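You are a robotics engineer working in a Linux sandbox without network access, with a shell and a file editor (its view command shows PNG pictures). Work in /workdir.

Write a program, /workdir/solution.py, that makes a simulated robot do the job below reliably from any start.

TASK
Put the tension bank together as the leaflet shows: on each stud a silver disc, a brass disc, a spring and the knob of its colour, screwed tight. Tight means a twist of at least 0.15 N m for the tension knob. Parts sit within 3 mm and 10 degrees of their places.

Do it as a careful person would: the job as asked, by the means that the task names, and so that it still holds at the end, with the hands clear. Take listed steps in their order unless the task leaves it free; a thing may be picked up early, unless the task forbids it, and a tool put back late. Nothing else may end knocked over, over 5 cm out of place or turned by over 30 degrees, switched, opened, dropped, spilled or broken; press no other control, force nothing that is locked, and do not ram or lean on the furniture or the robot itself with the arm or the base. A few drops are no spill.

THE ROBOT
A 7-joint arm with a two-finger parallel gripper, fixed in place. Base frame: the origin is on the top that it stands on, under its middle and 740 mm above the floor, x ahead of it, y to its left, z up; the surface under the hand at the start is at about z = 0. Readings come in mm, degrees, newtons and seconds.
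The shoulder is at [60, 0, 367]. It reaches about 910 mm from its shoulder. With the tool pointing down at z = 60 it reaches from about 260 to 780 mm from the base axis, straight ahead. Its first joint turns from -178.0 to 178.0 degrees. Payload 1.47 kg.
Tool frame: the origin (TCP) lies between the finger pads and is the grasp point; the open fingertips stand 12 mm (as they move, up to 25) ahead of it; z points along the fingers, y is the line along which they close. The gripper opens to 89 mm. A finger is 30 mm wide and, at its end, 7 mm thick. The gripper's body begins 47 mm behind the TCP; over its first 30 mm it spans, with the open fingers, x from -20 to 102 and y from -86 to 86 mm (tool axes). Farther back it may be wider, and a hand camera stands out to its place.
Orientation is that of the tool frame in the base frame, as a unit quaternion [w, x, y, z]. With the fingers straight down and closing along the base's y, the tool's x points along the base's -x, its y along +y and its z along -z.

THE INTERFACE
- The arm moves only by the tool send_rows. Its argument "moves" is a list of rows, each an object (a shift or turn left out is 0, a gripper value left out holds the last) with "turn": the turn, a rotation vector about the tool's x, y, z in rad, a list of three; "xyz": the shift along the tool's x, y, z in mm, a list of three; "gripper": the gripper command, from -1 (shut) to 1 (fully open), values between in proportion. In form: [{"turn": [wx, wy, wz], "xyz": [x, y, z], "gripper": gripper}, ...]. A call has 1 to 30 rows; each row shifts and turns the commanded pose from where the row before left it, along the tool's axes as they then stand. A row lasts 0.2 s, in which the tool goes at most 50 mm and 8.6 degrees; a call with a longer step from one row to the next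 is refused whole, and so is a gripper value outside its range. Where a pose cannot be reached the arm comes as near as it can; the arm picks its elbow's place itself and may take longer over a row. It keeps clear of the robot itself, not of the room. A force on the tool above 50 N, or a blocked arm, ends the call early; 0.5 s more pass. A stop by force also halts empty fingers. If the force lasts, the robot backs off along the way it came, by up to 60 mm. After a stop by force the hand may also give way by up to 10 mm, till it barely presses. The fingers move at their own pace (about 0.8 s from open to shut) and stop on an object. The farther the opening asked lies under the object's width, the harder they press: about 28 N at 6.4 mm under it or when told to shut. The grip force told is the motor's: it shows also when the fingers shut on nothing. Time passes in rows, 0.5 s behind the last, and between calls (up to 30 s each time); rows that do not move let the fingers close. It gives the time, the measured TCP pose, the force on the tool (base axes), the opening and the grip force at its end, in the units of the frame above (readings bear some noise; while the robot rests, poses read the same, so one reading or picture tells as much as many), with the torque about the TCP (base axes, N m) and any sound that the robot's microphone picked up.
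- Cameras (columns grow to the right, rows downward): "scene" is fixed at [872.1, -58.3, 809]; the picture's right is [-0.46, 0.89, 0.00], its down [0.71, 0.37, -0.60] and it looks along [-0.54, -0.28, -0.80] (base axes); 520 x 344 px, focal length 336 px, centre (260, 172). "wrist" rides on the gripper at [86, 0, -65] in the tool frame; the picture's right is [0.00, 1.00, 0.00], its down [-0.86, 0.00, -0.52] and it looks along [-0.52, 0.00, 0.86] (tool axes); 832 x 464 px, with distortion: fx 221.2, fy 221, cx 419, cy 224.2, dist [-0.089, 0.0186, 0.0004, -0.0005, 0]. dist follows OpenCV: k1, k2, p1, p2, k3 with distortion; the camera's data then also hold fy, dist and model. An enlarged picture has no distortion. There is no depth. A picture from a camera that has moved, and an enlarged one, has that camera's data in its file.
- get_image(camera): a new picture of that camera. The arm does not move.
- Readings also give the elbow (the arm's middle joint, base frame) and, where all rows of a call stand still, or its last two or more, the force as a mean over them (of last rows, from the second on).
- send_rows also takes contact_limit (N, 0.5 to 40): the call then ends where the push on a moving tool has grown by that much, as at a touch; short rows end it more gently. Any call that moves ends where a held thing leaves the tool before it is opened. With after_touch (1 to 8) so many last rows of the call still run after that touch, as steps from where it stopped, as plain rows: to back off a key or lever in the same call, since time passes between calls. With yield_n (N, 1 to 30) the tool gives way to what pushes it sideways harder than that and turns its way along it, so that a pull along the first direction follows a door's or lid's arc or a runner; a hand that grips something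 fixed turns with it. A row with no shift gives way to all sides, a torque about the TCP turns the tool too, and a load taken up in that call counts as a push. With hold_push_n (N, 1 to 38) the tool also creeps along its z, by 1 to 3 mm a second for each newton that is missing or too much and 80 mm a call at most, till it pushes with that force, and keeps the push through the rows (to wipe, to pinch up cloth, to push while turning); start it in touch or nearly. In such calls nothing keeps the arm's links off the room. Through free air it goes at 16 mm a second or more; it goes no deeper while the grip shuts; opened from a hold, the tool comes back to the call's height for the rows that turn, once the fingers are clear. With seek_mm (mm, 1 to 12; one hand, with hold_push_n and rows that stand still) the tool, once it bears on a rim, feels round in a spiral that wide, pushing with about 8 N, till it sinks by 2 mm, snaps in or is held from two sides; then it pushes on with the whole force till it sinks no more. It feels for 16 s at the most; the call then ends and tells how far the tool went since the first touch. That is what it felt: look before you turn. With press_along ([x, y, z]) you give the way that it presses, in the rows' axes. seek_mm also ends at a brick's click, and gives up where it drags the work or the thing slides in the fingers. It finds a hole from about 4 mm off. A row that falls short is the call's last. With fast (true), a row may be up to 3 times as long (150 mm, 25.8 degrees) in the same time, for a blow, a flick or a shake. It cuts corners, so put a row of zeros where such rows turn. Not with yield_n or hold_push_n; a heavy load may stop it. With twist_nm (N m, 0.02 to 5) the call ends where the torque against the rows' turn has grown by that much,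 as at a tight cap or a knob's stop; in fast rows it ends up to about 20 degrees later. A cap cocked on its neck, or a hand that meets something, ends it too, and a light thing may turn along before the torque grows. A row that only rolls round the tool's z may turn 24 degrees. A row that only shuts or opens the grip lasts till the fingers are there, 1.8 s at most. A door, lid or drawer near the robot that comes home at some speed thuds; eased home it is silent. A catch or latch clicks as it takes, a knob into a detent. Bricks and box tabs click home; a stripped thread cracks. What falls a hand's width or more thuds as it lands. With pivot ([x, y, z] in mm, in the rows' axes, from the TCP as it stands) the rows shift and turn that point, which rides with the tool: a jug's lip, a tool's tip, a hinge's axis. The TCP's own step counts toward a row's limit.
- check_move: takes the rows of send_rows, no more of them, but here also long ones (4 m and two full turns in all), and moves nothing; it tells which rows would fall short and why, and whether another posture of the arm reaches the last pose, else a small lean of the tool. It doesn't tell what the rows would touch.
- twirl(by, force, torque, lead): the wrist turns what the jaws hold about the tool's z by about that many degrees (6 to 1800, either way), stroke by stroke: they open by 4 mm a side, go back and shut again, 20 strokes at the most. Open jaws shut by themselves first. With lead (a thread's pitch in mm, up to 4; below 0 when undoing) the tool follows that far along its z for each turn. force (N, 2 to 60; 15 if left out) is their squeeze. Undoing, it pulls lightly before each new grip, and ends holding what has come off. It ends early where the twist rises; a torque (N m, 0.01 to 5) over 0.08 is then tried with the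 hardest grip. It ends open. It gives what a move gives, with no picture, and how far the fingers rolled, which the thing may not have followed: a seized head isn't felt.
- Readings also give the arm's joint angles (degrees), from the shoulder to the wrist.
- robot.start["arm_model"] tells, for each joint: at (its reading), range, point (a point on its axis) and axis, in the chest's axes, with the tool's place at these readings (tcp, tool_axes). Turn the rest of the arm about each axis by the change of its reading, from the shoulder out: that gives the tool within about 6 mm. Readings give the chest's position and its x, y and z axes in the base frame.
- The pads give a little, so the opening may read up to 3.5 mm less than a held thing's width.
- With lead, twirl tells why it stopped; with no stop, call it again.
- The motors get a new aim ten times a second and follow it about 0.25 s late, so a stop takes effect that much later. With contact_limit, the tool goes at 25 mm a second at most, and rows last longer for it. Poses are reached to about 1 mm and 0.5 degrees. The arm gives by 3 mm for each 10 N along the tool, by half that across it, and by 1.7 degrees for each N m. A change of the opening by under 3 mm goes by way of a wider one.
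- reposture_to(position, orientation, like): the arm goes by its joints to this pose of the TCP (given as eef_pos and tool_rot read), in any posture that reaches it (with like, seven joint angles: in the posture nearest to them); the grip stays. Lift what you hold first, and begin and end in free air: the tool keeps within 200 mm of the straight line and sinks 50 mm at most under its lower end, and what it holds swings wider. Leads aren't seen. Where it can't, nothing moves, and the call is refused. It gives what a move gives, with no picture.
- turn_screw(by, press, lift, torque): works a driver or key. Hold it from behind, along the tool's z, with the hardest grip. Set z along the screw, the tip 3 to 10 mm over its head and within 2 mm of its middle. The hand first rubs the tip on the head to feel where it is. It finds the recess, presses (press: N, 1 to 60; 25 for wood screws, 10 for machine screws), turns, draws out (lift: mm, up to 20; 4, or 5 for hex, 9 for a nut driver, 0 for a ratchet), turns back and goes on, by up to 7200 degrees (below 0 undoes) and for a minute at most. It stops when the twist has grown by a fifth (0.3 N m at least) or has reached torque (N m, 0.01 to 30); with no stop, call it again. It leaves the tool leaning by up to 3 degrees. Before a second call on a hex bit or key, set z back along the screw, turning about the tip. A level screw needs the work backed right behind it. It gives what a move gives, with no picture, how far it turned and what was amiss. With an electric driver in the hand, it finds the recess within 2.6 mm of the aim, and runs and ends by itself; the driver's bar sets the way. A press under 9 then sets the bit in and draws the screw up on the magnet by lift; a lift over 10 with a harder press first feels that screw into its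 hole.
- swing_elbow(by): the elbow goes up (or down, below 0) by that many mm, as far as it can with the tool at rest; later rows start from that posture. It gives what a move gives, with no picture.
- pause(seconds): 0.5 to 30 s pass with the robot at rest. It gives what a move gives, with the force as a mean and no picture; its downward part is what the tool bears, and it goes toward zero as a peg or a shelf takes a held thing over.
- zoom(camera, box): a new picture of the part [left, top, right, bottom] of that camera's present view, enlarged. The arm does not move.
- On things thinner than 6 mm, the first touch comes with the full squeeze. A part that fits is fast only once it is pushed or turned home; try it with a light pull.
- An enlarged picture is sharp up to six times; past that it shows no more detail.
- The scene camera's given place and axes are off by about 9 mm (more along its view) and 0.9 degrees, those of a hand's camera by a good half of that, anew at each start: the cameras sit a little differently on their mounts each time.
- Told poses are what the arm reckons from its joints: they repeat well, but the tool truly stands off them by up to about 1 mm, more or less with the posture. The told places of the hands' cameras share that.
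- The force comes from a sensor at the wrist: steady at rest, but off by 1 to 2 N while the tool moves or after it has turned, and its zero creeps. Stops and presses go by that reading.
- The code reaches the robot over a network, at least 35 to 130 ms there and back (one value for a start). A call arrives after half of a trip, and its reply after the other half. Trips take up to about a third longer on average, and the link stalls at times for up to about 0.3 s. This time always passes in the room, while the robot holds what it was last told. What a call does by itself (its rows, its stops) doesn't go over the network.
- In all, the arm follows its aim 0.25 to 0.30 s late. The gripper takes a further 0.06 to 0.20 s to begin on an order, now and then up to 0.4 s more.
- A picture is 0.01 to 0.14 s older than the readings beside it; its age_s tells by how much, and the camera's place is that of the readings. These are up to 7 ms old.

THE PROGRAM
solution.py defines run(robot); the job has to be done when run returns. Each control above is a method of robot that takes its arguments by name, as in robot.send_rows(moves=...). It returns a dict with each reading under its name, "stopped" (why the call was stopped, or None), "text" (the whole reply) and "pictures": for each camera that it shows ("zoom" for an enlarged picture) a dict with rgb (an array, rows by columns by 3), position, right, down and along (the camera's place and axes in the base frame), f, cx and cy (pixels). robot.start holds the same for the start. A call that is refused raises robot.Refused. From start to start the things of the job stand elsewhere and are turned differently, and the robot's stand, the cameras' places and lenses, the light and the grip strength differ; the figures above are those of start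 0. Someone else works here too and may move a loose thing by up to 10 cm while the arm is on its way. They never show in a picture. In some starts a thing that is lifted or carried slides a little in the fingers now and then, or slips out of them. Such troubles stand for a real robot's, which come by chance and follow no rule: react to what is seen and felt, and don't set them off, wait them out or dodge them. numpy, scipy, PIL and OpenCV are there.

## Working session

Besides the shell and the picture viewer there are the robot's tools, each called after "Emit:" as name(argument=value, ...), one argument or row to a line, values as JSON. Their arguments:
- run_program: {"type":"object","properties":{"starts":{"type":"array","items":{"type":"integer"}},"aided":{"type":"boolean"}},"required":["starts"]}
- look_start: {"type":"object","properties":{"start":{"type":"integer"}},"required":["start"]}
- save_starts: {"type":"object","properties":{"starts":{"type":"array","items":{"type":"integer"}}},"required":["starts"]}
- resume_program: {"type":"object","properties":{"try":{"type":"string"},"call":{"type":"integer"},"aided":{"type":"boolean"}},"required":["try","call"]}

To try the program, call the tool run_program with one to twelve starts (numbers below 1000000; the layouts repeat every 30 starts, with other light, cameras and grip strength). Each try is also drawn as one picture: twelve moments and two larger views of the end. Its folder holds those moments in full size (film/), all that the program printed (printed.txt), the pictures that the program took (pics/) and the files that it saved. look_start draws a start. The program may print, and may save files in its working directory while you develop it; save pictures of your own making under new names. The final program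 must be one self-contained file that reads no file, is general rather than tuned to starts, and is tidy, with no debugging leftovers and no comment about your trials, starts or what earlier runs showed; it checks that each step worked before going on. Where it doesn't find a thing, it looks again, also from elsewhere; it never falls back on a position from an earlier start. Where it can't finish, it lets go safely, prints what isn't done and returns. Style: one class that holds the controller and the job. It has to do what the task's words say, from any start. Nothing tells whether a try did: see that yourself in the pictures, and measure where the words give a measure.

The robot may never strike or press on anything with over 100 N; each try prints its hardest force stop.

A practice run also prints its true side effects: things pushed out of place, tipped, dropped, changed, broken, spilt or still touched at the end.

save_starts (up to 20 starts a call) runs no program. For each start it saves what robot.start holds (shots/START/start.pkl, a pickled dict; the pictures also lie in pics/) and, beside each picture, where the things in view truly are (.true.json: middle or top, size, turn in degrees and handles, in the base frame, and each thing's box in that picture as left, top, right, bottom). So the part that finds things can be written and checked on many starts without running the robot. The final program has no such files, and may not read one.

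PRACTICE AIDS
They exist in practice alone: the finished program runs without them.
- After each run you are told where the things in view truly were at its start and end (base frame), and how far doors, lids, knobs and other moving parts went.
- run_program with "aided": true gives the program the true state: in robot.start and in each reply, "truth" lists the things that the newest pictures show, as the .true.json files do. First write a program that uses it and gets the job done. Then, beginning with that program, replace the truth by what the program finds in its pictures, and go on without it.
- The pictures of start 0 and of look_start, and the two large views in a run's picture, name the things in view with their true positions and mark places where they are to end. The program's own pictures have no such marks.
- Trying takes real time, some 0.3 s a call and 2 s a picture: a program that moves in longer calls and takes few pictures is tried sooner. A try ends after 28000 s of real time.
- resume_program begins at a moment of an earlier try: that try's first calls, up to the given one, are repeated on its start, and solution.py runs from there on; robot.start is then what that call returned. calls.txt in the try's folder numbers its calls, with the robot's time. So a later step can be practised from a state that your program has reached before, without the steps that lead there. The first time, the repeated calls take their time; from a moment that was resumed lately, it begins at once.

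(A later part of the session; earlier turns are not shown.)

```bash
cd /workdir; cat solution.py | sed -n 1,520p
```

```text
"""Assemble the thread tension bank: two discs, a spring and a tight knob on each stud.

Lengths are in mm and angles in degrees. A tool pose is (x, y, z, heading, tilt) with the
closing line level: the heading is the side that the hand camera is on, and a positive
tilt lifts the camera. The bank's frame has its origin on the table under the plate's
middle, x from the yellow stud to the blue one and y toward the leaflet. The board's frame
is the bank's as first found; the mat, the pegs and the furniture are given in it.
"""
from functools import partial
from itertools import islice
from types import SimpleNamespace as Record

import cv2
import numpy as np
from scipy.ndimage import map_coordinates
from scipy.optimize import least_squares
from scipy.spatial.transform import Rotation

UP = np.array([0.0, 0.0, 1.0])
SHOULDER = np.array([60.0, 0.0, 367.0])
JOINT_RANGES = ((-160, 160), (-70, 112), (-60, 60), (33, 177), (-85, 85), (-88, 170), (-160, 160))
ARM_RADIUS = 48.0
ROBOT_STAND = (-145, 145, -145, 225, -50, 105)
ROBOT_POSTS = (((60, 0), 75, 400), ((-100, 170), 60, 2000))
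TRAVEL_HEIGHT, HOVER = 120.0, 105.0
LEVER_LEAN = 122.0  # the greatest lean from which a held disc can be levered upright on its rim
SQUARE = 0.16  # the most of a part's axis that may lie along the closing line in a true grasp

COLOURS = ("yellow", "green", "red", "blue")
STUD_X = (-97.5, -32.5, 32.5, 97.5)
MAT_TOP, PEG_TOP, PLATE_TOP, STUD_TOP, THREAD_START = 8.0, 16.0, 28.0, 67.0, 60.0
MAT = (-430, 430, -190, 130, -50, MAT_TOP)
PLATE = (-130, 130, -42.5, 42.5, -50, PLATE_TOP)
PEGS = np.array([[x, y, 0.0] for x in (-260, -195, 195, 260) for y in (20, 85)])
SHELF = (235, 2000, 140, 2000, 325, 2000)
WALL = (-2000, 2000, 375, 2000, -50, 2000)
GUIDES = np.array([[x + 22, 24.0, PLATE_TOP] for x in STUD_X])
LABELS = np.array([[x, -32.0, PLATE_TOP] for x in STUD_X])
LABEL_SIZE = (28.0, 12.0)
TIGHT = 0.15
LEAFLET_WIDTH, LEAFLET_LENGTH = 420.0, 297.0

# A profile lists (radius, height over the part's middle) from the lower lip of the hole,
# round the outside, to the upper lip. The pads take the part at the height "grip". Let go
# at a lean of up to "steady", it settles upright.
SILVER = Record(profile=[(3.2, -2.5), (16, -2.5), (16, 0.4), (3.2, 2.4)],
                radius=16, half=2.5, grip=-1.0, seat=28.0, steady=55, least_score=0.4)
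BRASS = Record(profile=[(3.2, -2.4), (16, -0.5), (16, 2.5), (3.2, 2.5)],
               radius=16, half=2.5, grip=1.0, seat=33.0, steady=55, least_score=0.5)
SPRING = Record(profile=[(9, -8), (10.4, -7.7), (6.7, 7.3), (5.4, 7.9)],
                radius=11, half=8, grip=-0.5, seat=38.0, steady=20, least_score=0.45)
KNOB = Record(profile=[(3.2, -8), (8, -8), (14, -3), (14, 7), (3.2, 8)],
              radius=14, half=8, grip=2.0, seat=54.0, steady=25, least_score=0.45)
DISCS = ("silver", "brass")
SHAPES = {"silver": SILVER, "brass": BRASS, "spring": SPRING, **dict.fromkeys(COLOURS, KNOB)}
NAMES = {"silver": "silver disc", "brass": "brass disc", "spring": "spring", **{c: f"{c} knob" for c in COLOURS}}


# ---------------------------------------------------------------- geometry

def unit(vectors):
    return vectors / np.maximum(np.linalg.norm(vectors, axis=-1, keepdims=True), 1e-9)


def dot(a, b):
    return np.sum(a * b, axis=-1, keepdims=True)


def wrap(angle):
    return (angle + 180.0) % 360.0 - 180.0


def angle_between(a, b):
    return float(np.degrees(np.arccos(np.clip(a @ b, -1, 1))))


def square_to(axis):
    """Two directions square to an axis and to each other."""
    first = unit(np.cross(axis, [0.6, 0.8, 0.01]))
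    return np.array([first, np.cross(axis, first)])


def direction(vector):
    return np.degrees(np.arctan2(vector[..., 1], vector[..., 0]))


def bearing(point):
    """Direction in which a point lies from the shoulder."""
    return direction(point[..., :3] - SHOULDER)


def turned(yaw):
    return Rotation.from_euler("z", yaw, degrees=True).as_matrix()


def leaning(yaw, lean):
    return Rotation.from_euler("xz", np.stack([-lean, yaw], -1), degrees=True).as_matrix()


def to_room(frame, points):
    return np.asarray(points, float) @ turned(frame.yaw).T + frame.origin


def to_frame(frame, points):
    return (points - frame.origin) @ turned(frame.yaw)


def top_of(kind):
    """The height that a part reaches on its stud; a knob's, before it is screwed down."""
    return (THREAD_START if kind in COLOURS else SHAPES[kind].seat) + 2 * SHAPES[kind].half


def table_of(*columns):
    """Every combination of the given values, as flat arrays."""
    return [grid.ravel().astype(float) for grid in np.meshgrid(*columns, indexing="ij")]


def tool_axes(heading, tilt):
    """The tool's x, y and z as the columns of a matrix, for one pose or for many."""
    h, t = np.broadcast_arrays(np.radians(heading), np.radians(tilt))
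    x = np.stack([np.cos(h) * np.cos(t), np.sin(h) * np.cos(t), np.sin(t)], -1)
    y = np.stack([np.sin(h), -np.cos(h), 0 * h], -1)
    return np.stack([x, y, np.cross(x, y)], -1)


def poses_with(tool_point, point, heading, tilt):
    """The poses that bring a point of the tool's frame to a point of the room."""
    offset = (tool_axes(heading, tilt) @ np.asarray(tool_point, float)[..., None])[..., 0]
    return np.column_stack([point - offset, heading, tilt])


def upright_tilt(held_axis):
    """The tilt at which a part stands upright, given its axis in the tool's frame."""
    return wrap(np.degrees(np.arctan2(held_axis[..., 0], -held_axis[..., 2])) - 14) + 14


def raised(pose, by):
    return pose + np.array([0, 0, by, 0, 0])


def aloft(poses):
    return np.maximum(poses, [-np.inf, -np.inf, TRAVEL_HEIGHT, -np.inf, -np.inf])


def between(first, last, step):
    """Poses along the straight line to the last one, no more than a row apart."""
    change = last - first
    change[3] = wrap(change[3])
    rows = max(np.linalg.norm(change[:3]) / step, np.linalg.norm(change[3:]) / 7.0, 1)
    return np.linspace(first, first + change, int(np.ceil(rows)) + 1)[1:]


def fingertip(width):
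    """How far the fingertips stand ahead of the TCP at an opening."""
    return np.sqrt(55.0 ** 2 - ((width - 18) / 2) ** 2) - 30.0


def hand_boxes(narrow, wide):
    """Boxes in the tool's frame round the hand, its fingers anywhere between two openings."""
    tip = fingertip(narrow)
    boxes = []
    for thick, low, high in ((7, tip - 17, tip), (14, tip - 48, tip - 17), (30, -47, tip - 44)):
        near, far = narrow / 2, wide / 2 + thick
        boxes += [(-15, 15, near, far, low, high), (-15, 15, -far, -near, low, high)]
    knuckles = 54 + 0.37 * wide
    return boxes + [(-18, 18, -knuckles, knuckles, -85, -43), (-27, 27, -52, 52, -75, -47),
                    (-38, 38, -52, 52, -150, -75), (-57, -30, -18, 18, -128, -76),
                    (35, 75, -16, 16, -125, -82), (68, 108, -16, 16, -92, -50)]


def box_points(box, spacing):
    """A grid of points over the faces of a box."""
    low, high = np.reshape(box, (3, 2)).T
    counts = np.ceil((high - low) / spacing).astype(int) + 1
    points = np.column_stack(table_of(*map(np.linspace, low, high, counts)))
    return points[np.any(np.isclose(points, low) | np.isclose(points, high), axis=1)]


def drum_points(place, radius, low, high):
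    """Points round both ends of an upright cylinder."""
    turns, heights = table_of(np.linspace(0, 2 * np.pi, 20), [low, high])
    return np.column_stack([place[0] + radius * np.cos(turns), place[1] + radius * np.sin(turns), heights])


def box_distance(points, box):
    low, high = np.reshape(box, (3, 2)).T
    beyond = np.maximum(low - points, points - high)
    return np.linalg.norm(np.maximum(beyond, 0), axis=-1) + np.minimum(beyond.max(-1), 0)


def arm_chain(model, joints):
    """Points on the joints' axes, those axes, and the tool's place and axes, for many postures."""
    turn = np.tile(np.eye(3), (len(joints), 1, 1))
    shift = np.tile(SHOULDER * UP, (len(joints), 1))
    points, axes = [], []
    for point, axis, change in zip(model["point"], model["axis"], np.radians(joints - model["at"]).T):
        points.append(turn @ point + shift)
        axes.append(turn @ axis)
        turn = Rotation.from_rotvec(axes[-1] * change[:, None]).as_matrix() @ turn
        shift = points[-1] - turn @ point
    tool = turn @ np.transpose(model["tool_axes"])
    return np.stack(points, 1), np.stack(axes, 1), turn @ model["tcp"] + shift, tool


def postures_for(model, poses):
    """Joint angles for poses, with the elbow up and the wrist unflipped, and which of them reach."""
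    side = bearing(poses)
    twist, wanted = wrap(poses[:, 3] - side), tool_axes(poses[:, 3], poses[:, 4])
    joints = np.tile([0.0, 25, 0, 120, 0, 35, 0], (len(poses), 1))
    joints[:, [0, 5, 6]] += np.column_stack([side, -poses[:, 4] * np.cos(np.radians(twist)), -twist])
    plain = 1e-4 * np.array([0, 0, 2, 0, 1, 0, 0])
    for _ in range(30):
        points, axes, at, tool = arm_chain(model, joints)
        miss = np.hstack([(poses[:, :3] - at) / 300, Rotation.from_matrix(wanted @ tool.swapaxes(1, 2)).as_rotvec()])
        slopes = np.concatenate([np.cross(axes, at[:, None] - points) / 300, axes], -1)
        steps = np.linalg.solve(slopes @ slopes.swapaxes(1, 2) + np.diag(plain + 3e-4),
                                slopes @ miss[..., None] - (plain * np.radians(joints))[..., None])[..., 0]
        joints += np.degrees(steps) / np.maximum(np.abs(steps).max(1, keepdims=True) / 0.25, 1)
    low, high = np.transpose(JOINT_RANGES)
    return joints, (np.abs(miss).max(1) < 3e-3) & ((joints > low) & (joints < high)).all(1)


def arm_balls(model, joints):
    """Middles of balls that cover the arm from the hand to the elbow, for many postures."""
    points, axes, _, tool = arm_chain(model, joints)
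    wrist, flange, forearm, aside = points[:, 4], points[:, 6], axes[:, 4], axes[:, 5]
    spans = ((flange, flange - 105 * tool[..., 2], 4), (wrist, wrist - 340 * forearm, 9),
             (wrist - 50 * aside, wrist - 35 * aside - 120 * forearm, 4), (points[:, 3], points[:, 2], 2))
    return np.concatenate([np.linspace(*span, axis=1) for span in spans], 1)


def tool_reading(reply):
    w, x, y, z = reply["tool_rot"]
    return np.array(reply["eef_pos"], float), Rotation.from_quat([x, y, z, w]).as_matrix()


# ---------------------------------------------------------------- pictures

def view_of(picture):
    """A picture with its camera as told; "clear" marks the pixels that the hand leaves free."""
    told = np.array([picture["right"], picture["down"], picture["along"]], float).T
    rgb = np.asarray(picture["rgb"], np.float32)
    return Record(rgb=rgb, clear=np.ones(rgb.shape[:2], np.float32),
                  origin=np.array(picture["position"], float),
                  axes=Rotation.from_matrix(told).as_matrix(),
                  focal=np.array([picture["f"], picture.get("fy", picture["f"])], float),
                  middle=np.array([picture["cx"], picture["cy"]], float),
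                  dist=picture.get("dist"))


def project(view, points):
    local = (points - view.origin) @ view.axes
    flat = local[..., :2] / np.maximum(local[..., 2:], 1e-3)
    if view.dist is not None:
        k1, k2, p1, p2, k3 = view.dist
        x, y = np.moveaxis(np.clip(flat, -5, 5), -1, 0)
        r2 = x * x + y * y
        gain = np.maximum(1 + r2 * (k1 + r2 * (k2 + r2 * k3)), 0.6)
        flat = np.stack([x * gain + 2 * p1 * x * y + p2 * (r2 + 2 * x * x),
                         y * gain + 2 * p2 * x * y + p1 * (r2 + 2 * y * y)], -1)
    return flat * view.focal + view.middle


def blur(image, sigma):
    return cv2.GaussianBlur(image, (0, 0), sigma)


def disc(radius):
    return cv2.getStructuringElement(cv2.MORPH_ELLIPSE, (2 * radius + 1, 2 * radius + 1))


def resample(view, points):
    """What a view shows at a grid of points, and where it shows anything."""
    pixels = np.clip(project(view, points), -9, 9999).astype(np.float32)
    clear = cv2.remap(view.clear, pixels, None, cv2.INTER_LINEAR) > 0.99
    steps = np.linalg.norm(np.diff(pixels, axis=1), axis=-1)[clear[:, 1:]]
    smooth = blur(view.rgb, 0.4 * max(np.median(steps), 1)) if steps.size else view.rgb
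    return cv2.remap(smooth, pixels, None, cv2.INTER_LINEAR, borderMode=cv2.BORDER_REPLICATE), clear


def level_grid(xs, ys, height):
    return np.stack(np.broadcast_arrays(xs[None, :], ys[:, None], height), -1).astype(float)


def brightness(rgb):
    return np.log(rgb.mean(-1) + 6)


def tint(rgb):
    """Colour without brightness as a complex number: its angle is the hue, red at zero."""
    r, g, b = np.moveaxis(rgb / (rgb.mean(-1, keepdims=True) + 10), -1, 0)
    return (r - (g + b) / 2) + 1j * np.sqrt(0.75) * (g - b)


HUES = {"red": 0.0, "yellow": 48.0, "brass": 49.0, "green": 135.0, "blue": 220.0}


def colour_strength(tints, name):
    """How strongly tints show the named colour."""
    seen = tints * np.exp(-1j * np.radians(HUES[name]))
    return np.maximum(seen.real - 1.5 * np.abs(seen.imag), 0).astype(np.float32)


def peaks(score, least, radius):
    """Row and column of the local maxima of a map, the highest first."""
    rows, columns = np.nonzero((score >= cv2.dilate(score, disc(radius))) & (score > least))
    order = np.argsort(-score[rows, columns])
    return list(zip(rows[order], columns[order]))


def spot_bank(view, near=None):
    """The frame of the best row of four labels on a bright plate, if there is one. The leaflet
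    shows such a row too, so a bank that has been seen before is sought near that frame only."""
    xs, ys = np.arange(-300.0, 900, 2), np.arange(-800.0, 800, 2)
    grid = level_grid(xs, ys, PLATE_TOP)
    rgb, clear = resample(view, grid)
    tints = tint(rgb) - tint(cv2.medianBlur(rgb.astype(np.uint8), 21).astype(np.float32))
    maps = [blur(colour_strength(tints, name) * clear, 1.5) for name in COLOURS]
    light = blur(brightness(rgb), 2)

    def read(image, points):
        return map_coordinates(image, [(points[:, 1] - ys[0]) / 2, (points[:, 0] - xs[0]) / 2], order=1)

    best, best_score = None, 0.14
    yellows, blues = ([grid[p] for p in peaks(m, 0.08, 5)[:40]] for m in (maps[0], maps[3]))
    for yellow in yellows:
        for blue in blues:
            if abs(np.linalg.norm(blue - yellow) - np.ptp(STUD_X)) > 14:
                continue
            yaw = direction(blue - yellow)
            bank = Record(origin=(yellow + blue) / 2 - turned(yaw) @ LABELS.mean(0), yaw=yaw)
            if near and (np.linalg.norm(bank.origin - near.origin) > 120 or abs(wrap(yaw - near.yaw)) > 35):
                continue
            row = np.linspace(yellow, blue, 4)
            colours = min(read(m, row)[i] for i, m in enumerate(maps))
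            plate, before, behind = (np.median(read(light, to_room(bank, LABELS + [0, y, 0]))) for y in (20, -35, 95))
            score = colours * np.clip((plate - max(before, behind)) / 0.3, 0, 1)
            if score > best_score:
                best, best_score = bank, score
    return best


def spot_labels(view, bank, slack):
    """Middles, by stud, of the labels that are near their places and whole to within slack."""
    steps = np.arange(-22 - 3.5 * slack, 22 + 3.5 * slack, 0.25)
    label_pixels = int(np.prod(LABEL_SIZE) / 0.25 ** 2)
    seen = {}
    for index, name in enumerate(COLOURS):
        grid = to_room(bank, level_grid(steps, steps, 0.0) + LABELS[index])
        rgb, clear = resample(view, grid)
        strength = blur(colour_strength(tint(rgb), name) * clear, 1.0)
        level = max(np.sort(strength, axis=None)[-int(0.4 * label_pixels)], 0.2)
        count, blobs, stats, _ = cv2.connectedComponentsWithStats((strength > level / 2).astype(np.uint8))
        for blob in range(1, count):
            length, depth, area = stats[blob, 2:] * [0.25, 0.25, 0.25 ** 2]
            inside = blobs == blob
            if (np.allclose((length, depth), LABEL_SIZE, atol=slack) and area > (0.93 - 0.03 * slack) * length * depth
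                    and clear[cv2.dilate(inside.astype(np.uint8), disc(4)) > 0].all()):
                seen[index] = grid[inside].mean(0)
    return seen


# ---------------------------------------------------------------- outlines

def edge_field(rgb, sigma):
    """Edges as complex numbers: size near 1 on any clear edge, angle twice that of its normal."""
    logs = blur(np.log(rgb + 12), sigma)
    slope = (cv2.Sobel(logs, -1, 1, 0) + 1j * cv2.Sobel(logs, -1, 0, 1)) * (sigma / 8)
    field = np.mean(slope ** 2, -1)
    size = np.abs(field).astype(np.float32)
    return (field / (cv2.dilate(size, disc(int(2 * sigma) + 1)) + 0.02 ** 2)).astype(np.complex64)


def blur_field(field, sigma):
    return blur(field.real, sigma) + 1j * blur(field.imag, sigma)


def likeness(rgb, kind):
    """A map that is higher on a part of this kind than round it; silver has no such look."""
    if kind == "silver":
        return None
    if kind == "spring":
        return -brightness(rgb)
    return 2 * colour_strength(tint(rgb), kind)


def close_up(view, centre, kind, scale=3.0, half=34):
    """A small picture aimed at a point, with a coarse and a fine map of what outlines show."""
    distance = np.linalg.norm(centre - view.origin)
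    along = (centre - view.origin) / distance
    right = unit(np.cross(view.axes[:, 1], along))
    axes = np.column_stack([right, np.cross(along, right), along])
    steps = np.arange(-half * scale, half * scale + 1) / scale
    rgb, clear = resample(view, level_grid(steps, steps, distance) @ axes.T + view.origin)
    grain = max(1.0, 0.6 * scale * distance / view.focal[0])
    edges, look = edge_field(rgb, grain), likeness(rgb, kind)
    if look is not None:
        look = cv2.morphologyEx(blur(look, 0.7), cv2.MORPH_CLOSE, disc(int(1.3 * scale)))
    levels = [Record(edges=1.8 * blur_field(edges, 0.8 * scale), reach=1.8 * scale,
                     look=None if look is None else blur(look, 0.8 * scale)),
              Record(edges=edges, reach=max(0.5 * scale, grain), look=look)]
    return Record(rgb=rgb, clear=clear, levels=levels, origin=view.origin, axes=axes, dist=None,
                  focal=scale * distance, middle=half * scale)


def outline(shape, centres, axes, eye, count=36):
    """Points, tangents and lengths along the edges that parts show to an eye, and which of
    them lie on the silhouette. Hidden points have no length."""
    sight = eye - centres
    height = dot(sight, axes)
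    aside = sight - height * axes + 1e-3
    spread = np.linalg.norm(aside, axis=-1, keepdims=True)
    frames = np.stack([aside / spread, np.cross(axes, aside / spread), axes], 1)
    profile = np.array(shape.profile, float)
    normals = unit(np.diff(profile, axis=0)) @ [[0, -1], [1, 0]]
    turn = np.linspace(0, 2 * np.pi, count, endpoint=False) + np.zeros_like(height)
    cos, sin = np.cos(turn), np.sin(turn)
    facing = [n[0] * (spread * cos - r) + n[1] * (height - h) > 0 for n, (r, h) in zip(normals, profile)]
    pieces, step = [], 2 * np.pi * shape.radius / count
    for (r, h), below, above in zip(profile, facing[:1] + facing, facing + facing[-1:]):
        pieces.append(([r * cos, r * sin, h + 0 * cos], [-step * sin, step * cos, 0 * cos],
                       below | above, below ^ above))
    (r0, h0), (r1, h1), normal = profile[-3], profile[-2], normals[-2]
    graze = (r0 - normal[1] * (height - h0) / normal[0]) / spread
    share = np.tile((np.arange(6) + 0.5) / 6, 2)
    cos = np.clip(graze, -1, 1) + 0 * share
    sin = np.sqrt(1 - cos ** 2) * np.repeat([1, -1], 6)
    r, h, shown = r0 + share * (r1 - r0), h0 + share * (h1 - h0), np.abs(cos) < 1
    pieces.append(([r * cos, r * sin, h + 0 * cos],
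                   [(r1 - r0) / 6 * cos, (r1 - r0) / 6 * sin, (h1 - h0) / 6 + 0 * cos], shown, shown))
    points, tangents, shown, silhouette = (np.concatenate(column, -1) for column in zip(*pieces))
    return (np.moveaxis(points, 0, -1) @ frames + centres[:, None],
            np.moveaxis(tangents, 0, -1) @ frames, shown, silhouette)


def pick_pixels(image, pixels):
    """Values of an image at pixels given as complex numbers."""
    columns, rows = pixels.real.astype(np.float32), pixels.imag.astype(np.float32)
    if np.iscomplexobj(image):
        return pick_pixels(image.real, pixels) + 1j * pick_pixels(image.imag, pixels)
    return cv2.remap(np.ascontiguousarray(image, np.float32), columns, rows, cv2.INTER_LINEAR)


def agreement(patch, level, shape, centres, axes):
    """How well a close-up bears out each of many placings of a part, from 0 to about 1."""
    points, tangents, shown, silhouette = outline(shape, centres, axes, patch.origin)
    pixels, ends, middles = (project(patch, p) @ [1, 1j] for p in (points, points + tangents, centres))
    length = np.abs(ends - pixels) * shown + 1e-6
    normals = 1j * (ends - pixels) / (np.abs(ends - pixels) + 1e-6)
    weight = length * pick_pixels(patch.clear, pixels)
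    maps = patch.levels[level]

    def mean(values, chosen):
        seen = np.sum(weight * chosen, 1)
        return np.sum(weight * chosen * values, 1) / np.maximum(seen, 0.55 * np.sum(length * chosen, 1))

    score = mean((pick_pixels(maps.edges, pixels) * np.conj(normals) ** 2).real, shown)
    if maps.look is None:
        return score
    outward = maps.reach * normals * np.sign(((pixels - middles[:, None]) * np.conj(normals)).real)
    contrast = pick_pixels(maps.look, pixels - outward) - pick_pixels(maps.look, pixels + outward)
    return 0.6 * score + 0.4 * mean(np.tanh(contrast / 0.7), silhouette)


def refine(rate, mean, spread, rounds=10, crowd=160):
    """Climb to a high rating by drawing round the best guesses so far."""
    random = np.random.default_rng(0)
    mean, scatter = np.array(mean, float), np.diag(np.square(spread)).astype(float)
    for _ in range(rounds):
        guesses = random.multivariate_normal(mean, scatter, crowd)
        guesses[0] = mean
        best = guesses[np.argsort(-rate(guesses))[:crowd // 8]]
        scatter = 0.3 * scatter + 0.7 * (best - mean).T @ (best - mean) / len(best)
        mean = best.mean(0)
    return mean, float(rate(mean[None])[0])


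def new_part(kind, centre, axis, score):
    return Record(kind=kind, centre=centre, axis=axis, score=score, sure=False, tries=0, failed_headings=[])


def fit_part(patches, kind, centre, axis, shift, lean, trust=0.0):
    """The placing of a part near a guess that best suits the close-ups.

    shift (x, y, z) and lean tell how far off the guess may be, trust what leaving it costs."""
    sideways = square_to(axis)
    spread = np.array([*shift, np.radians(lean), np.radians(lean)]) + 1e-4

    def placings(changes):
        return centre + changes[:, :3], unit(axis + changes[:, 3:] @ sideways)

    def rate(changes, level):
        scores = [agreement(patch, level, SHAPES[kind], *placings(changes)) for patch in patches]
        strays = (changes / spread) ** 2
        return np.mean(scores, 0) - trust * np.log1p(strays).sum(1) - 0.02 * np.maximum(strays[:, 3:].sum(1) - 7, 0)

    rough, _ = refine(lambda changes: rate(changes, 0), np.zeros(5), spread, rounds=6)
    fine, score = refine(lambda changes: rate(changes, 1), rough, np.minimum(spread, [.6, .6, 1, .08, .08]))
    centres, axes = placings(fine[None])
    return new_part(kind, centres[0], axes[0], score)


def directions(kind):
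    """Ways that a resting part's axis may point: straight up, straight down, and rings between."""
    leans = [22, 55, 125, 158] if kind in DISCS else [28, 60, 90, 105, 148]
    tilts, turns = np.radians(table_of(leans, np.arange(0, 360, 22.5)))
    return np.vstack([UP, -UP, np.column_stack([np.sin(tilts) * np.cos(turns), np.sin(tilts) * np.sin(turns),
                                                np.cos(tilts)])])


def stands_above(shape, axes):
    """How high a part's middle is over its lowest point."""
    radii, heights = np.array(shape.profile, float).T
    upness = axes[..., 2:]
    return np.max(radii * np.sqrt(np.maximum(1 - upness ** 2, 0)) - heights * upness, -1)


def locate(views, kind, near, floor, slack=4.0, toward=None):
    """The place and axis of a part that the first view shows near a point, however it lies;
    with toward, its axis is known to point to that side."""
```

```bash
cd /workdir; sed -n 520,1060p solution.py
```

```text
    with toward, its axis is known to point to that side."""
    shape, eye = SHAPES[kind], views[0].origin
    patches = [close_up(view, near, kind) for view in views]
    shifts = np.column_stack(table_of(np.arange(-slack, slack + 1, 2), np.arange(-slack, slack + 1, 2), [0]))
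    seeds = []
    for axis in directions(kind):
        if toward is not None and axis @ toward < 0.1:
            continue
        height = floor + stands_above(shape, axis)
        centres = eye + (near - eye) * (height - eye[2]) / (near[2] - eye[2]) + shifts
        scores = np.mean([agreement(p, 0, shape, centres, np.tile(axis, (len(shifts), 1))) for p in patches], 0)
        seeds.append((scores.max(), centres[scores.argmax()], axis))

    def edge_on(axis, limit):
        return kind in DISCS and abs(axis[2]) < 0.85 and abs(axis @ unit(views[-1].origin - near)) < limit

    level, aslant = [], []
    for _, centre, axis in sorted(seeds, key=lambda seed: -seed[0]):
        if abs(axis[2]) == 1:
            level.append((centre, axis))
        elif len(aslant) < 4 and not edge_on(axis, 0.7) and all(angle_between(axis, a) > 35 for _, a in aslant):
            aslant.append((centre, axis))
    rise, level_lean, bonus = (3, 3, 0.03) if len(views) > 1 else (0, 0, 0.08)
    fits = [fit_part(patches, kind, centre, axis, (1.5, 1.5, rise), level_lean if abs(axis[2]) == 1 else 9, 0.004)
            for centre, axis in level + aslant]
    return max(fits, key=lambda fit: fit.score - edge_on(fit.axis, 0.5)
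               + bonus * (abs(fit.axis[2]) > 0.98) * (0.7 + 0.3 * fit.axis[2]))


def colour_of_disc(view, centre):
    """What a round thing is by its colour, if it is a disc; brass keeps some of its colour even in a glare."""
    tints = tint(close_up(view, centre, "silver", scale=1.0, half=9).rgb)
    if np.median((tints * np.exp(-1j * np.radians(HUES["brass"]))).real) > 0.09:
        return "brass"
    return "silver" if np.median(np.abs(tints)) < 0.2 else None


def colour_share(view, part):
    """How much of what a view shows within a knob's outline has the knob's colour."""
    points = outline(KNOB, part.centre[None], part.axis[None], view.origin)[0][0]
    inside = view.rgb[masked(view, [points]).clear < view.clear]
    return np.sum(colour_strength(tint(inside), part.kind) > 0.13) / max(len(inside), 1)


def side_up(view, part):
    """A disc's axis, pointed by the face that a view shows: the shading of a dome curves, that of a flat does not."""
    facing = part.axis * np.sign(part.axis @ (view.origin - part.centre))
    steps = np.arange(-17, 17.1, 0.5)
    grid = level_grid(steps, steps, 2.0)
    rgb, clear = resample(view, grid @ np.vstack([square_to(facing), facing]) + part.centre)
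    face = np.abs(np.linalg.norm(grid[..., :2], axis=-1) - 9.75) < 3.25
    slopes = np.stack(np.gradient(blur(brightness(rgb), 2), 0.5), -1)[face & clear]
    if len(slopes) < 100:
        return part.axis
    curving = np.median(np.linalg.norm(slopes - np.median(slopes, 0), axis=1))
    upside_down = curving < 0.018 if part.kind == "silver" else curving > 0.04
    return -facing if upside_down else facing


def likely_spots(rgb, clear):
    """Kind and pixel of what looks like a part in a plan view of 1 mm to the pixel."""
    tints = tint(rgb)
    spots = []
    for name in COLOURS:
        strength = np.clip(colour_strength(tints, name) - 0.13, 0, 0.25) * clear
        spots += [(name, peak) for peak in peaks(blur(strength, 7), 0.06, 14)]
    offsets = level_grid(np.arange(-22.0, 23), np.arange(-22.0, 23), 0.0) @ [1, 1j, 0]
    ring = np.exp(-(np.abs(offsets) - SILVER.radius) ** 2 / 2)
    ring = ring / ring.sum() * np.exp(2j * np.angle(offsets))
    edges = edge_field(rgb, 1.3) * clear
    rims = cv2.filter2D(edges.real, -1, ring.real) + cv2.filter2D(edges.imag, -1, ring.imag)
    rims /= np.maximum(cv2.filter2D(clear.astype(np.float32), -1, np.abs(ring)), 0.55)
    spots += [("silver", peak) for peak in peaks(rims, 0.26, 14)]
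    background = cv2.medianBlur(np.clip(rgb.mean(-1), 0, 255).astype(np.uint8), 61)
    dark = np.clip(np.log(background + 6.0) - brightness(rgb), 0, 1) * clear * (np.abs(tints) < 0.35)
    dark = cv2.morphologyEx(cv2.morphologyEx(dark, cv2.MORPH_CLOSE, disc(4)), cv2.MORPH_OPEN, disc(5))
    return spots + [("spring", peak) for peak in peaks(blur(dark, 5), 0.4, 12)]


def masked(view, outlines):
    """The view without what lies within the given sets of points."""
    clear = view.clear.copy()
    for points in outlines:
        if ((points - view.origin) @ view.axes)[:, 2].min() > 5:
            pixels = np.clip(project(view, points), -9999, 9999).round().astype(np.int32)
            cv2.fillConvexPoly(clear, cv2.convexHull(pixels), 0.0)
    return Record(**{**vars(view), "clear": clear})


def without_labels(view, bank):
    """The view without the bank's labels, but with whatever lies on them."""
    clear, tints = view.clear.copy(), tint(view.rgb)
    for label, name in zip(LABELS, COLOURS):
        around = masked(view, [to_room(bank, label + box_points((-17, 17, -9, 9, 0, 1), 40))]).clear == 0
        coloured = cv2.dilate((colour_strength(tints, name) > 0.1).astype(np.uint8), disc(2)) > 0
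        clear[around & coloured] = 0
    return Record(**{**vars(view), "clear": clear})


class Setback(RuntimeError):
    """A step did not work out; it may be tried again."""


class Missing(Setback):
    """A thing is nowhere to be seen."""


class TensionBank:
    """The controller and the job."""

    def __init__(self, robot):
        self.robot = robot
        self.reply = robot.start
        self.arm = robot.start["arm_model"]
        self.adopt_reading()
        self.opening = robot.start["gripper_width"]
        camera = view_of(robot.start["pictures"]["wrist"])
        self.camera_origin = (camera.origin - self.aim) @ self.aim_axes
        self.camera_axes = self.aim_axes.T @ camera.axes
        self.lens = Record(focal=camera.focal, middle=camera.middle, size=camera.rgb.shape[1::-1])
        self.white = np.ones(3, np.float32)
        self.board = self.bank = None
        self.berth = 45.0  # wide, until the place of the bank and so of the furniture is measured
        self.leaflet = Record(origin=np.array([0.0, 150.0, 0.0]), yaw=0.0, lean=27.0, width=620.0)
        self.parts = []
        self.stacks = [[] for _ in STUD_X]
        self.held = None
        self.spoilt_places = []
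        self.riddles = []

    # ------------------------------------------------------------ the work place

    def stud(self, index, height):
        return to_room(self.bank, [STUD_X[index], 0, height])

    def stack_top(self, index):
        return max(map(top_of, self.stacks[index]), default=PLATE_TOP)

    def ground(self, points):
        """Height of the table, the mat or the plate under points."""
        return np.max([box[5] * (box_distance(to_frame(frame, points) * [1, 1, 0], box) < 1.0)
                       for frame, box in ((self.board, MAT), (self.bank, PLATE))], 0)

    def support(self, kind, point):
        """Height of what a part at this point would rest on."""
        for index in range(len(STUD_X)):
            if np.linalg.norm((point - self.stud(index, 0))[:2]) < 6:
                return max(self.stack_top(index), THREAD_START if kind == COLOURS[index] else 0)
        on_peg = np.linalg.norm((to_frame(self.board, point) - PEGS)[:, :2], axis=1).min() < 9
        return PEG_TOP if on_peg and kind in DISCS else float(self.ground(point))

    def furniture_distance(self, points):
        """Distance from the leaflet, the wall and its shelves, and the robot's own stand."""
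        local = to_frame(self.board, points)
        sheet = (local - self.leaflet.origin) @ leaning(self.leaflet.yaw, self.leaflet.lean)
        half = self.leaflet.width / 2
        mirrored = np.abs(local) * [1, 0, 0] + local * [0, 1, 1]
        posts = [np.maximum(np.linalg.norm(points[..., :2] - place, axis=-1) - radius, points[..., 2] - top)
                 for place, radius, top in ROBOT_POSTS]
        return np.min([box_distance(sheet, (-half, half, 0, 300, 0, LEAFLET_LENGTH)) - 4,
                       box_distance(mirrored, SHELF), box_distance(local, WALL),
                       box_distance(points, ROBOT_STAND), *posts], 0)

    def uprights(self, skip):
        """x, y, radius and top of the small things, but for the part or the stack's stud to skip."""
        things = [(*peg[:2], 9, 21) for peg in to_room(self.board, PEGS)]
        things += [(*guide[:2], 6, 38) for guide in to_room(self.bank, GUIDES)]
        for index, stack in enumerate(self.stacks):
            place = self.stud(index, 0)[:2]
            things += [(*place, SHAPES[kind].radius + 1.5, top_of(kind)) for kind in stack]
            if skip is not stack:
                things.append((*place, 8, STUD_TOP + 3))
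        for part in self.parts:
            shape = SHAPES[part.kind]
            if part is not skip:
                level = abs(part.axis[2]) > 0.95
                things.append((*part.centre[:2], shape.radius + (2 if level else 4),
                               part.centre[2] + 2 + (shape.half if level else shape.radius)))
        return np.array(things, float)

    def distance(self, points, skip=None):
        """Distance from the furniture and, for points that are low, from the work and the table."""
        distances = self.furniture_distance(points)
        near = points[..., 2] < top_of("red") + ARM_RADIUS
        low, things = points[near], self.uprights(skip)
        aside = np.linalg.norm(low[:, None, :2] - things[:, :2], axis=-1) - things[:, 2]
        small = np.maximum(aside, low[:, 2:] - things[:, 3]).min(1)
        flat = np.min([box_distance(to_frame(self.board, low), MAT),
                       box_distance(to_frame(self.bank, low), PLATE), low[:, 2]], 0)
        distances[near] = np.min([distances[near], small, flat - 1.0], 0)
        return distances

    def hand_clearance(self, ats, axes, narrow, wide, skip=None):
        """Least distance of the hand from the things round it, over places and axes of the tool."""
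        boxes = hand_boxes(narrow, wide)
        across, sides, rises = table_of(np.arange(-15, 16, 5), [-1, 1], [5, 12, 20, 30])
        flanks = [across, sides * (wide / 2 + np.maximum(7 + 0.6 * rises, 13)), fingertip(wide) - rises]
        tips = np.vstack([np.column_stack(flanks), *(box_points(box, 5) for box in boxes[:2])])
        rest = np.vstack([box_points(box, 9 if k < 4 else 16) for k, box in enumerate(boxes[2:])])
        margins = np.r_[np.zeros(len(tips)), np.full(len(rest), 2.0)]
        hand = np.vstack([tips, rest]) @ axes.swapaxes(1, 2) + ats[:, None]
        return (self.distance(hand, skip) - margins).min()

    def clearance(self, poses, narrow, wide, skip=None):
        poses = np.atleast_2d(poses)
        return self.hand_clearance(poses[:, :3], tool_axes(poses[:, 3], poses[:, 4]), narrow, wide, skip)

    def arm_clearance(self, joints):
        return self.distance(arm_balls(self.arm, joints)).min(1) - ARM_RADIUS

    def workable(self, poses):
        """Which poses the arm can take, and rise from to the height at which it travels."""
        joints, reached = postures_for(self.arm, np.vstack([poses, aloft(poses)]))
        return (reached & (self.arm_clearance(joints) > 0)).reshape(2, -1).all(0)

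    # ------------------------------------------------------------ moving

    def adopt_reading(self):
        """Take the tool's pose as read for the pose that the next rows start from."""
        self.aim, self.aim_axes = tool_reading(self.reply)
        closing, camera = self.aim_axes[:, 1], self.aim_axes[:, 0]
        angles = np.arctan2([closing[0], camera[2]], [-closing[1], -self.aim_axes[2, 2]])
        self.pose = np.r_[self.aim, np.degrees(angles)]

    def rows_through(self, poses):
        rows, at, axes = [], self.aim, self.aim_axes
        for pose in poses:
            next_axes = tool_axes(*pose[3:])
            rows.append({"xyz": ((pose[:3] - at) @ axes).tolist(),
                         "turn": Rotation.from_matrix(axes.T @ next_axes).as_rotvec().tolist()})
            at, axes = pose[:3], next_axes
        return rows

    def move(self, goal, step=40.0, touch=None):
        """Go straight to a pose. With touch, tell whether the way was free of contact."""
        poses = between(self.pose, goal, step)
        limit = {} if touch is None else {"contact_limit": touch}
        for first in range(0, len(poses), 28):
            share = poses[first:first + 28]
            self.reply = self.robot.send_rows(moves=self.rows_through(share) + [{}], **limit)
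            at, axes = tool_reading(self.reply)
            stopped = self.reply["stopped"]
            hindered = any(words in self.reply["text"] for words in ("out of reach", "leant on"))
            if stopped or hindered or np.linalg.norm(at - share[-1, :3]) > 4:
                self.adopt_reading()
                if touch is not None and stopped and "force on the tool changed" in stopped:
                    return False
                raise Setback(f"a move ended early ({stopped or 'it was hindered'})")
            self.pose = share[-1]
            wanted = tool_axes(*self.pose[3:])
            error = Rotation.from_matrix(wanted.T @ axes).as_rotvec()
            self.aim = self.pose[:3] + 0.3 * (at - self.pose[:3])
            self.aim_axes = wanted @ Rotation.from_rotvec(0.3 * error).as_matrix()
        return True

    def slide(self, shift, push, opening):
        """Go along a shift while pressing down with a force; then set the opening and lift off."""
        down = -UP @ self.aim_axes
        rows = self.rows_through(between(self.pose, self.pose + [*shift, 0, 0], 1.7))
        self.robot.send_rows(moves=rows, hold_push_n=push, press_along=down.tolist())
        self.set_opening(opening)
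        self.reply = self.robot.send_rows(moves=[{"xyz": (-6 * down).tolist()}] * 5 + [{}])
        self.adopt_reading()

    def set_opening(self, width):
        self.opening = width
        self.reply = self.robot.send_rows(moves=[{"gripper": float(np.clip(width / 44.5 - 1, -1, 1))}])
        return self.reply["gripper_width"]

    def rise(self):
        if self.pose[2] < TRAVEL_HEIGHT - 3:
            self.move(aloft(self.pose))

    def route(self, goal, opening):
        """Poses and postures of a way by the joints to over a pose: the first that gives things
        a wide berth, else the roomiest; None if none is clear."""
        first, last = self.pose.copy(), aloft(goal)
        for pose in (first, last):
            pose[3] = bearing(pose) + wrap(pose[3] - bearing(pose))
        front = to_room(self.board, [0, -60, 190])
        ways = [[last], [raised((first + last) / 2, 40), last], [np.r_[front, bearing(front), 0], last],
                [np.r_[front, first[3:]], np.r_[front, last[3:]], last], np.linspace(first, last, 4)[1:]]

        def room(joints):
            return min(self.hand_clearance(*arm_chain(self.arm, joints)[2:], opening, opening),
< truncated lines 286-288 >
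...t = np.array([self.reply["joint angles"]], float)
        best, most = None, min(room(present), 1) - 1
        for way in ways:
            postures, reached = postures_for(self.arm, np.array(way))
            if reached.all():
                least = min(room(np.linspace(a, b, int(np.abs(b - a).max() / 4) + 4))
                            for a, b in zip(np.vstack([present, postures]), postures))
                if least >= most:
                    best, most = list(zip(way, postures)), least + 1
                if most > min(room(present), room(postures[-1:]), self.berth):
                    break
        return best

    def travel(self, goal, opening):
        """Go up, across by the joints and down to a pose; tell whether there was a way."""
        self.rise()
        way = self.route(goal, opening)
        if way is None and abs(self.reply["joint angles"][2]) > 30:
            self.raise_elbow(opening)
            way = self.route(goal, opening)
        if way is None or not all(self.reposture(pose, posture, opening) for pose, posture in way):
            return False
        if goal[2] < self.pose[2] - 3:
            if not self.in_reach(goal):
                return False
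            self.move(goal)
        return True

    def reposture(self, pose, posture, opening):
        """Go to a pose by the joints; tell whether it went. Where the robot refuses that, go straight,
        if the joints can follow that way without a leap."""
        x, y, z, w = Rotation.from_matrix(tool_axes(*pose[3:])).as_quat().tolist()
        try:
            self.reply = self.robot.reposture_to(position=pose[:3].tolist(), orientation=[w, x, y, z],
                                                 like=posture.tolist())
        except self.robot.Refused:
            postures, reached = postures_for(self.arm, between(self.pose, pose, 20.0))
            leap = np.abs(np.diff(postures, axis=0, prepend=[self.reply["joint angles"]])).max()
            return reached.all() and leap < 16 and self.straight_way(pose, opening) and self.move(pose)
        self.adopt_reading()
        if self.reply["stopped"]:
            raise Setback(f"a move ended early ({self.reply['stopped']})")
        return True

    def draw_back(self):
        """Come gently away from the wall and its shelves, till the hand has room to turn."""
        poses = self.pose + np.outer(np.arange(0, 201, 20), [*turned(self.board.yaw) @ [0, -1, 0], 0, 0])
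        swings = np.outer([0, -45, 45], [0, 0, 0, 1, 0])
        hand = [min(self.clearance(pose + swings, self.opening, self.opening), self.berth) for pose in poses]
        hand = hand[:np.argmax(hand) + 1]
        unturned = np.column_stack([poses[:, :3], bearing(poses), poses[:, 4]])[:len(hand)]
        arm = self.arm_clearance(postures_for(self.arm, unturned)[0])
        poses = poses[np.argsort(-np.minimum(hand, arm + 30), kind="stable")]
        self.move(next(filter(self.in_reach, poses), self.pose), step=5, touch=8)

    def raise_elbow(self, opening):
        """Unwind the wrist and bring the elbow up, from a posture that has it out to one side."""
        unwound = self.pose + [0, 0, 0, np.clip(self.reply["joint angles"][6], -90, 90), 0]
        if self.straight_way(unwound, opening):
            self.move(unwound)
        self.reply = self.robot.swing_elbow(by=300)
        self.adopt_reading()

    def straight_way(self, goal, opening):
        """Whether the hand has room on the straight way to a pose, and the arm can follow."""
        return self.clearance(between(self.pose, goal, 20.0), opening, opening) > 0 and self.in_reach(goal)

    def in_reach(self, goal):
        """Whether the robot finds the straight way from here to a pose in its reach."""
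        step = max(np.linalg.norm((goal - self.pose)[:3]) / 29, 20.0)
        rows = self.rows_through(between(self.pose, goal, step))
        return "every row is in reach" in self.robot.check_move(moves=rows)["text"]

    # ------------------------------------------------------------ looking

    def look(self, centre=None, half=45.0):
        """A picture from the hand camera; with a centre, enlarged to show that much round it."""
        at, axes = tool_reading(self.reply)
        origin, camera_axes = at + axes @ self.camera_origin, axes @ self.camera_axes
        if centre is None:
            picture = self.robot.get_image(camera="wrist")["pictures"]["wrist"]
        else:
            local = (centre - origin) @ camera_axes
            size = np.array(self.lens.size, float)
            rows = 2 * half * self.lens.focal[0] * np.linalg.norm(local) / local[2] ** 2
            extent = size * np.clip(rows / size[1], 1 / 6, 1)
            middle = local[:2] / local[2] * self.lens.focal + self.lens.middle
            corner = np.clip(middle - extent / 2, 0, size - extent)
            box = [int(value) for value in (*corner, *(corner + extent))]
            picture = self.robot.zoom(camera="wrist", box=box)["pictures"]["zoom"]
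        view = view_of(picture)
        view.rgb /= self.white
        view.origin, view.axes, view.tool = origin, camera_axes, (at, axes)
        width = self.reply["gripper_width"]
        return masked(view, [box_points(box, 10) @ axes.T + at for box in hand_boxes(width - 1, width + 2)[:7]])

    def face(self, point, distance, twist=0.0, tilt=5.0):
        """Bring the hand camera to look at a point, as nearly in the wished way as can be."""
        twists, tilts, extra = table_of(np.arange(-180, 180, 15), np.arange(-30, 61, 10), [0, 50])
        cost = (twists / 50) ** 2 + (tilts / 15) ** 2 + extra / 25
        sight = np.array([-np.sin(np.radians(12)), 0, np.cos(np.radians(12))])
        poses = poses_with(self.camera_origin + (distance + extra)[:, None] * sight, point,
                           bearing(point) + twist + twists, tilt + tilts)
        usable = self.workable(poses) & (poses[:, 2] > 95) & (poses[:, 4] < 66)
        width = max(self.opening, self.reply["gripper_width"])
        poses = poses[usable][np.argsort(cost[usable])]
        clear = (pose for pose in poses if self.clearance(pose, width, width) > 5)
        if not any(self.travel(pose, width) for pose in islice(clear, 12)):
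            raise Setback("found no pose to look from")

    def first_views(self):
        """Views in which to seek the bank: from where the hand is, from the scene camera, then all round."""
        yield view_of(self.robot.start["pictures"]["wrist"])
        yield view_of(self.robot.start["pictures"]["scene"])
        side = bearing(self.pose)
        drawn_in = SHOULDER + turned(side) @ [330, 0, -60]
        self.move(np.r_[drawn_in, self.pose[3:]])
        yield view_of(self.robot.get_image(camera="scene")["pictures"]["scene"])
        for twist in np.copysign(1, wrap(self.pose[3] - side)) * np.array([120, 60, 0, -60, -120]):
            self.move(np.r_[drawn_in, side + twist, 15])
            yield self.look()

    def calibrate(self):
        """Measure the bank's place, the hand camera's mount and its white from the labels."""
        self.face(to_room(self.bank, LABELS.mean(0)), 260)
        view = self.look()
        self.board = self.bank = rough = spot_bank(view, near=self.bank) or self.bank
        plate = resample(view, to_room(rough, level_grid(np.arange(-110, 110), np.arange(-18, 30), PLATE_TOP)))[0]
        white = np.median(plate.reshape(-1, 3), 0) * self.white
        self.white = (white / white.mean()).astype(np.float32)
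        views = []
        for x, twist, tilt, distance in ((0, 0, 0, 240), (-110, -100, 5, 170), (110, -60, 5, 170), (0, 0, 25, 170),
                                         (0, 0, -20, 170), (-110, 60, 5, 170), (110, 100, 5, 170)):
            self.face(to_room(rough, LABELS.mean(0) + [x, 0, 0]), distance, twist, tilt)
            views.append(self.look())
        for slack in (5.5, 2.5):
            count, error = self.fit_mount(views, slack)
        if count < 12 or error > 0.6:
            raise Setback("the sightings of the labels are too few, or disagree")
        self.berth = 15.0

    def fit_mount(self, views, slack):
        """Correct the camera's mount and the bank's place; return the number of sightings and their misfit."""
        sightings = []
        for view in views:
            at, axes = view.tool
            view.origin, view.axes = at + axes @ self.camera_origin, axes @ self.camera_axes
            sightings += [(at, axes, unit(seen - view.origin) @ view.axes, LABELS[k])
                          for k, seen in spot_labels(view, self.bank, slack).items()]
        if len(sightings) < 6:
            raise Setback("did not see enough of the bank's labels")
        ats, axes, rays, labels = map(np.array, zip(*sightings))

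        def corrected(change):
            return (self.camera_origin + change[:3],
                    self.camera_axes @ Rotation.from_rotvec(change[3:6], degrees=True).as_matrix(),
                    Record(origin=self.bank.origin + [*change[6:8], 0], yaw=self.bank.yaw + change[8]))

        def misfit(change):
            camera_origin, camera_axes, bank = corrected(change)
            eyes, sights = ats + axes @ camera_origin, (axes @ (rays @ camera_axes.T)[..., None])[..., 0]
            hits = eyes + sights * (PLATE_TOP - eyes[:, 2:]) / sights[:, 2:]
            return np.r_[(hits - to_room(bank, labels))[:, :2].ravel(), 0.02 * change[:3], 0.2 * change[3:6]]

        solution = least_squares(misfit, np.zeros(9), loss="soft_l1", f_scale=0.4)
        self.camera_origin, self.camera_axes, self.bank = corrected(solution.x)
        self.board = self.bank
        return len(sightings), np.median(np.abs(solution.fun))

    def follow_bank(self, view, index, slack=1.2):
        """Bring the place of the bank, which lies loose, up to date; tell whether a label shows."""
        seen = spot_labels(view, self.bank, slack)
        if seen:
            yaw = self.bank.yaw
            if len(seen) > 1:
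                turn = wrap(direction(seen[max(seen)] - seen[min(seen)]) - yaw)
                yaw += turn if abs(turn) > 0.8 / (max(seen) - min(seen)) else 0.0
            origins = [point - turned(yaw) @ LABELS[k] for k, point in seen.items()]
            weights = [0.25 ** abs(k - index) for k in seen]
            self.bank = Record(origin=np.average(origins, 0, weights), yaw=yaw)
        return bool(seen)

    def refind_bank(self, index):
        """Go and look at the labels, for when they do not show from over a stud."""
        known = self.bank
        for distance, twist in ((190, 0), (280, 45), (280, -45)):
            self.face(to_room(known, LABELS[index]), distance, twist, tilt=-10)
            rough = spot_bank(self.look(), near=known)
            if rough and np.abs(to_room(rough, LABELS) - to_room(known, LABELS)).max() > 6:
                self.bank = rough
            if self.follow_bank(self.look(to_room(self.bank, LABELS[index]), 80), index, slack=2.0):
                return
            self.bank = known
        raise Setback("cannot see where the bank is")

    def measure_leaflet(self):
        """Narrow the room kept free for the leaflet to where its edges are seen."""
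        middle = to_room(self.board, [0, 220, 120])
        self.face(middle, 380, wrap(self.board.yaw + 90 - bearing(middle)), tilt=50)
        view = self.look()
        fine = edge_field(view.rgb, 1.0) * view.clear
        share = (np.arange(30) + 0.5) / 30
        corners = np.array([[-1, 0, 0], [1, 0, 0], [1, 0, 1], [-1, 0, 1]]) * [LEAFLET_WIDTH / 2, 0, LEAFLET_LENGTH]
        sides = np.roll(corners, -1, 0) - corners
        border = (corners[:, None] + share[:, None] * sides[:, None]).reshape(-1, 3)
        ahead = border + np.repeat(unit(sides), len(share), 0)

        def rate(guesses, edges):
            axes = leaning(guesses[:, 2], guesses[:, 3]).swapaxes(1, 2)
            origins = (guesses[:, :3] * [1, 1, 0])[:, None]
            pixels, ends = (project(view, to_room(self.board, p @ axes + origins)) @ [1, 1j] for p in (border, ahead))
            normals = 1j * (ends - pixels) / np.abs(ends - pixels)
            return (pick_pixels(edges, pixels) * np.conj(normals) ** 2).real.mean(1)

        guesses = np.column_stack(table_of(range(-100, 101, 5), range(145, 176, 5), range(-4, 5, 2), [28]))
        fits = [refine(lambda guesses: rate(guesses, fine), guess, (3, 3, 1, 1))
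                for guess in guesses[np.argsort(-rate(guesses, blur_field(fine, 2.5)))[:8]]]
        (x, y, yaw, lean), score = max(fits, key=lambda fit: fit[1])
        if score > 0.4:
            self.leaflet = Record(origin=np.array([x, y, 0]), yaw=yaw, lean=lean, width=LEAFLET_WIDTH)

    def identify(self, view, kind, near):
        """The part that a view shows near a point, if any; brass and yellow look alike from afar."""
        kinds = ("brass", "yellow") if kind in ("brass", "yellow") else (kind,)
        tips = [self.stud(index, STUD_TOP) for index, stack in enumerate(self.stacks) if len(stack) == 3]
        places = [near] + [tip for tip in tips if kind in COLOURS and 6 < np.linalg.norm((tip - near)[:2]) < 35]
        part = max((locate([view], k, place, self.support(k, place)) for k in kinds for place in places),
                   key=lambda fit: fit.score - (not self.wanted(fit.kind)))
        if kind == "silver":
            metal = colour_of_disc(view, part.centre)
            if metal != kind:
                return metal and self.identify(view, metal, near)
        if part.kind in COLOURS and colour_share(view, part) < 0.5:
            return None
        least = SHAPES[part.kind].least_score + (0.08 if kind == "silver" and abs(part.axis[2]) < 0.95 else 0)
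        return part if part.score > least and self.wanted(part.kind) else None

    def wanted(self, kind):
        """How many parts of a kind are still to be mounted."""
        return (1 if kind in COLOURS else len(STUD_X)) - sum(kind in stack for stack in self.stacks)

    def notice(self, view):
        """Add the loose parts that a view shows to those known."""
        stacked = [drum_points(self.stud(index, 0), SHAPES[kind].radius + 2, SHAPES[kind].seat, top_of(kind) + 1)
                   for index, stack in enumerate(self.stacks) for kind in stack]
        bare = masked(without_labels(view, self.bank), stacked)
        for grid in (to_room(self.bank, level_grid(np.arange(-160.0, 160), np.arange(-70.0, 70), PLATE_TOP + 6)),
                     to_room(self.board, level_grid(np.arange(-470.0, 470), np.arange(-390.0, 340), PEG_TOP + 1))):
            inside = cv2.erode(resample(view, grid)[1].astype(np.uint8), disc(6)) > 0
            for kind, pixel in likely_spots(*resample(bare, grid)):
                point = grid[pixel]
                sight = np.linspace(point, view.origin, 40)[:-2]
                if (inside[pixel] and point[2] - self.ground(point) < 20 and not self.parts_near(point, 17)
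                        and unit(view.origin - point)[2] > 0.62 and self.furniture_distance(sight).min() > 4):
```

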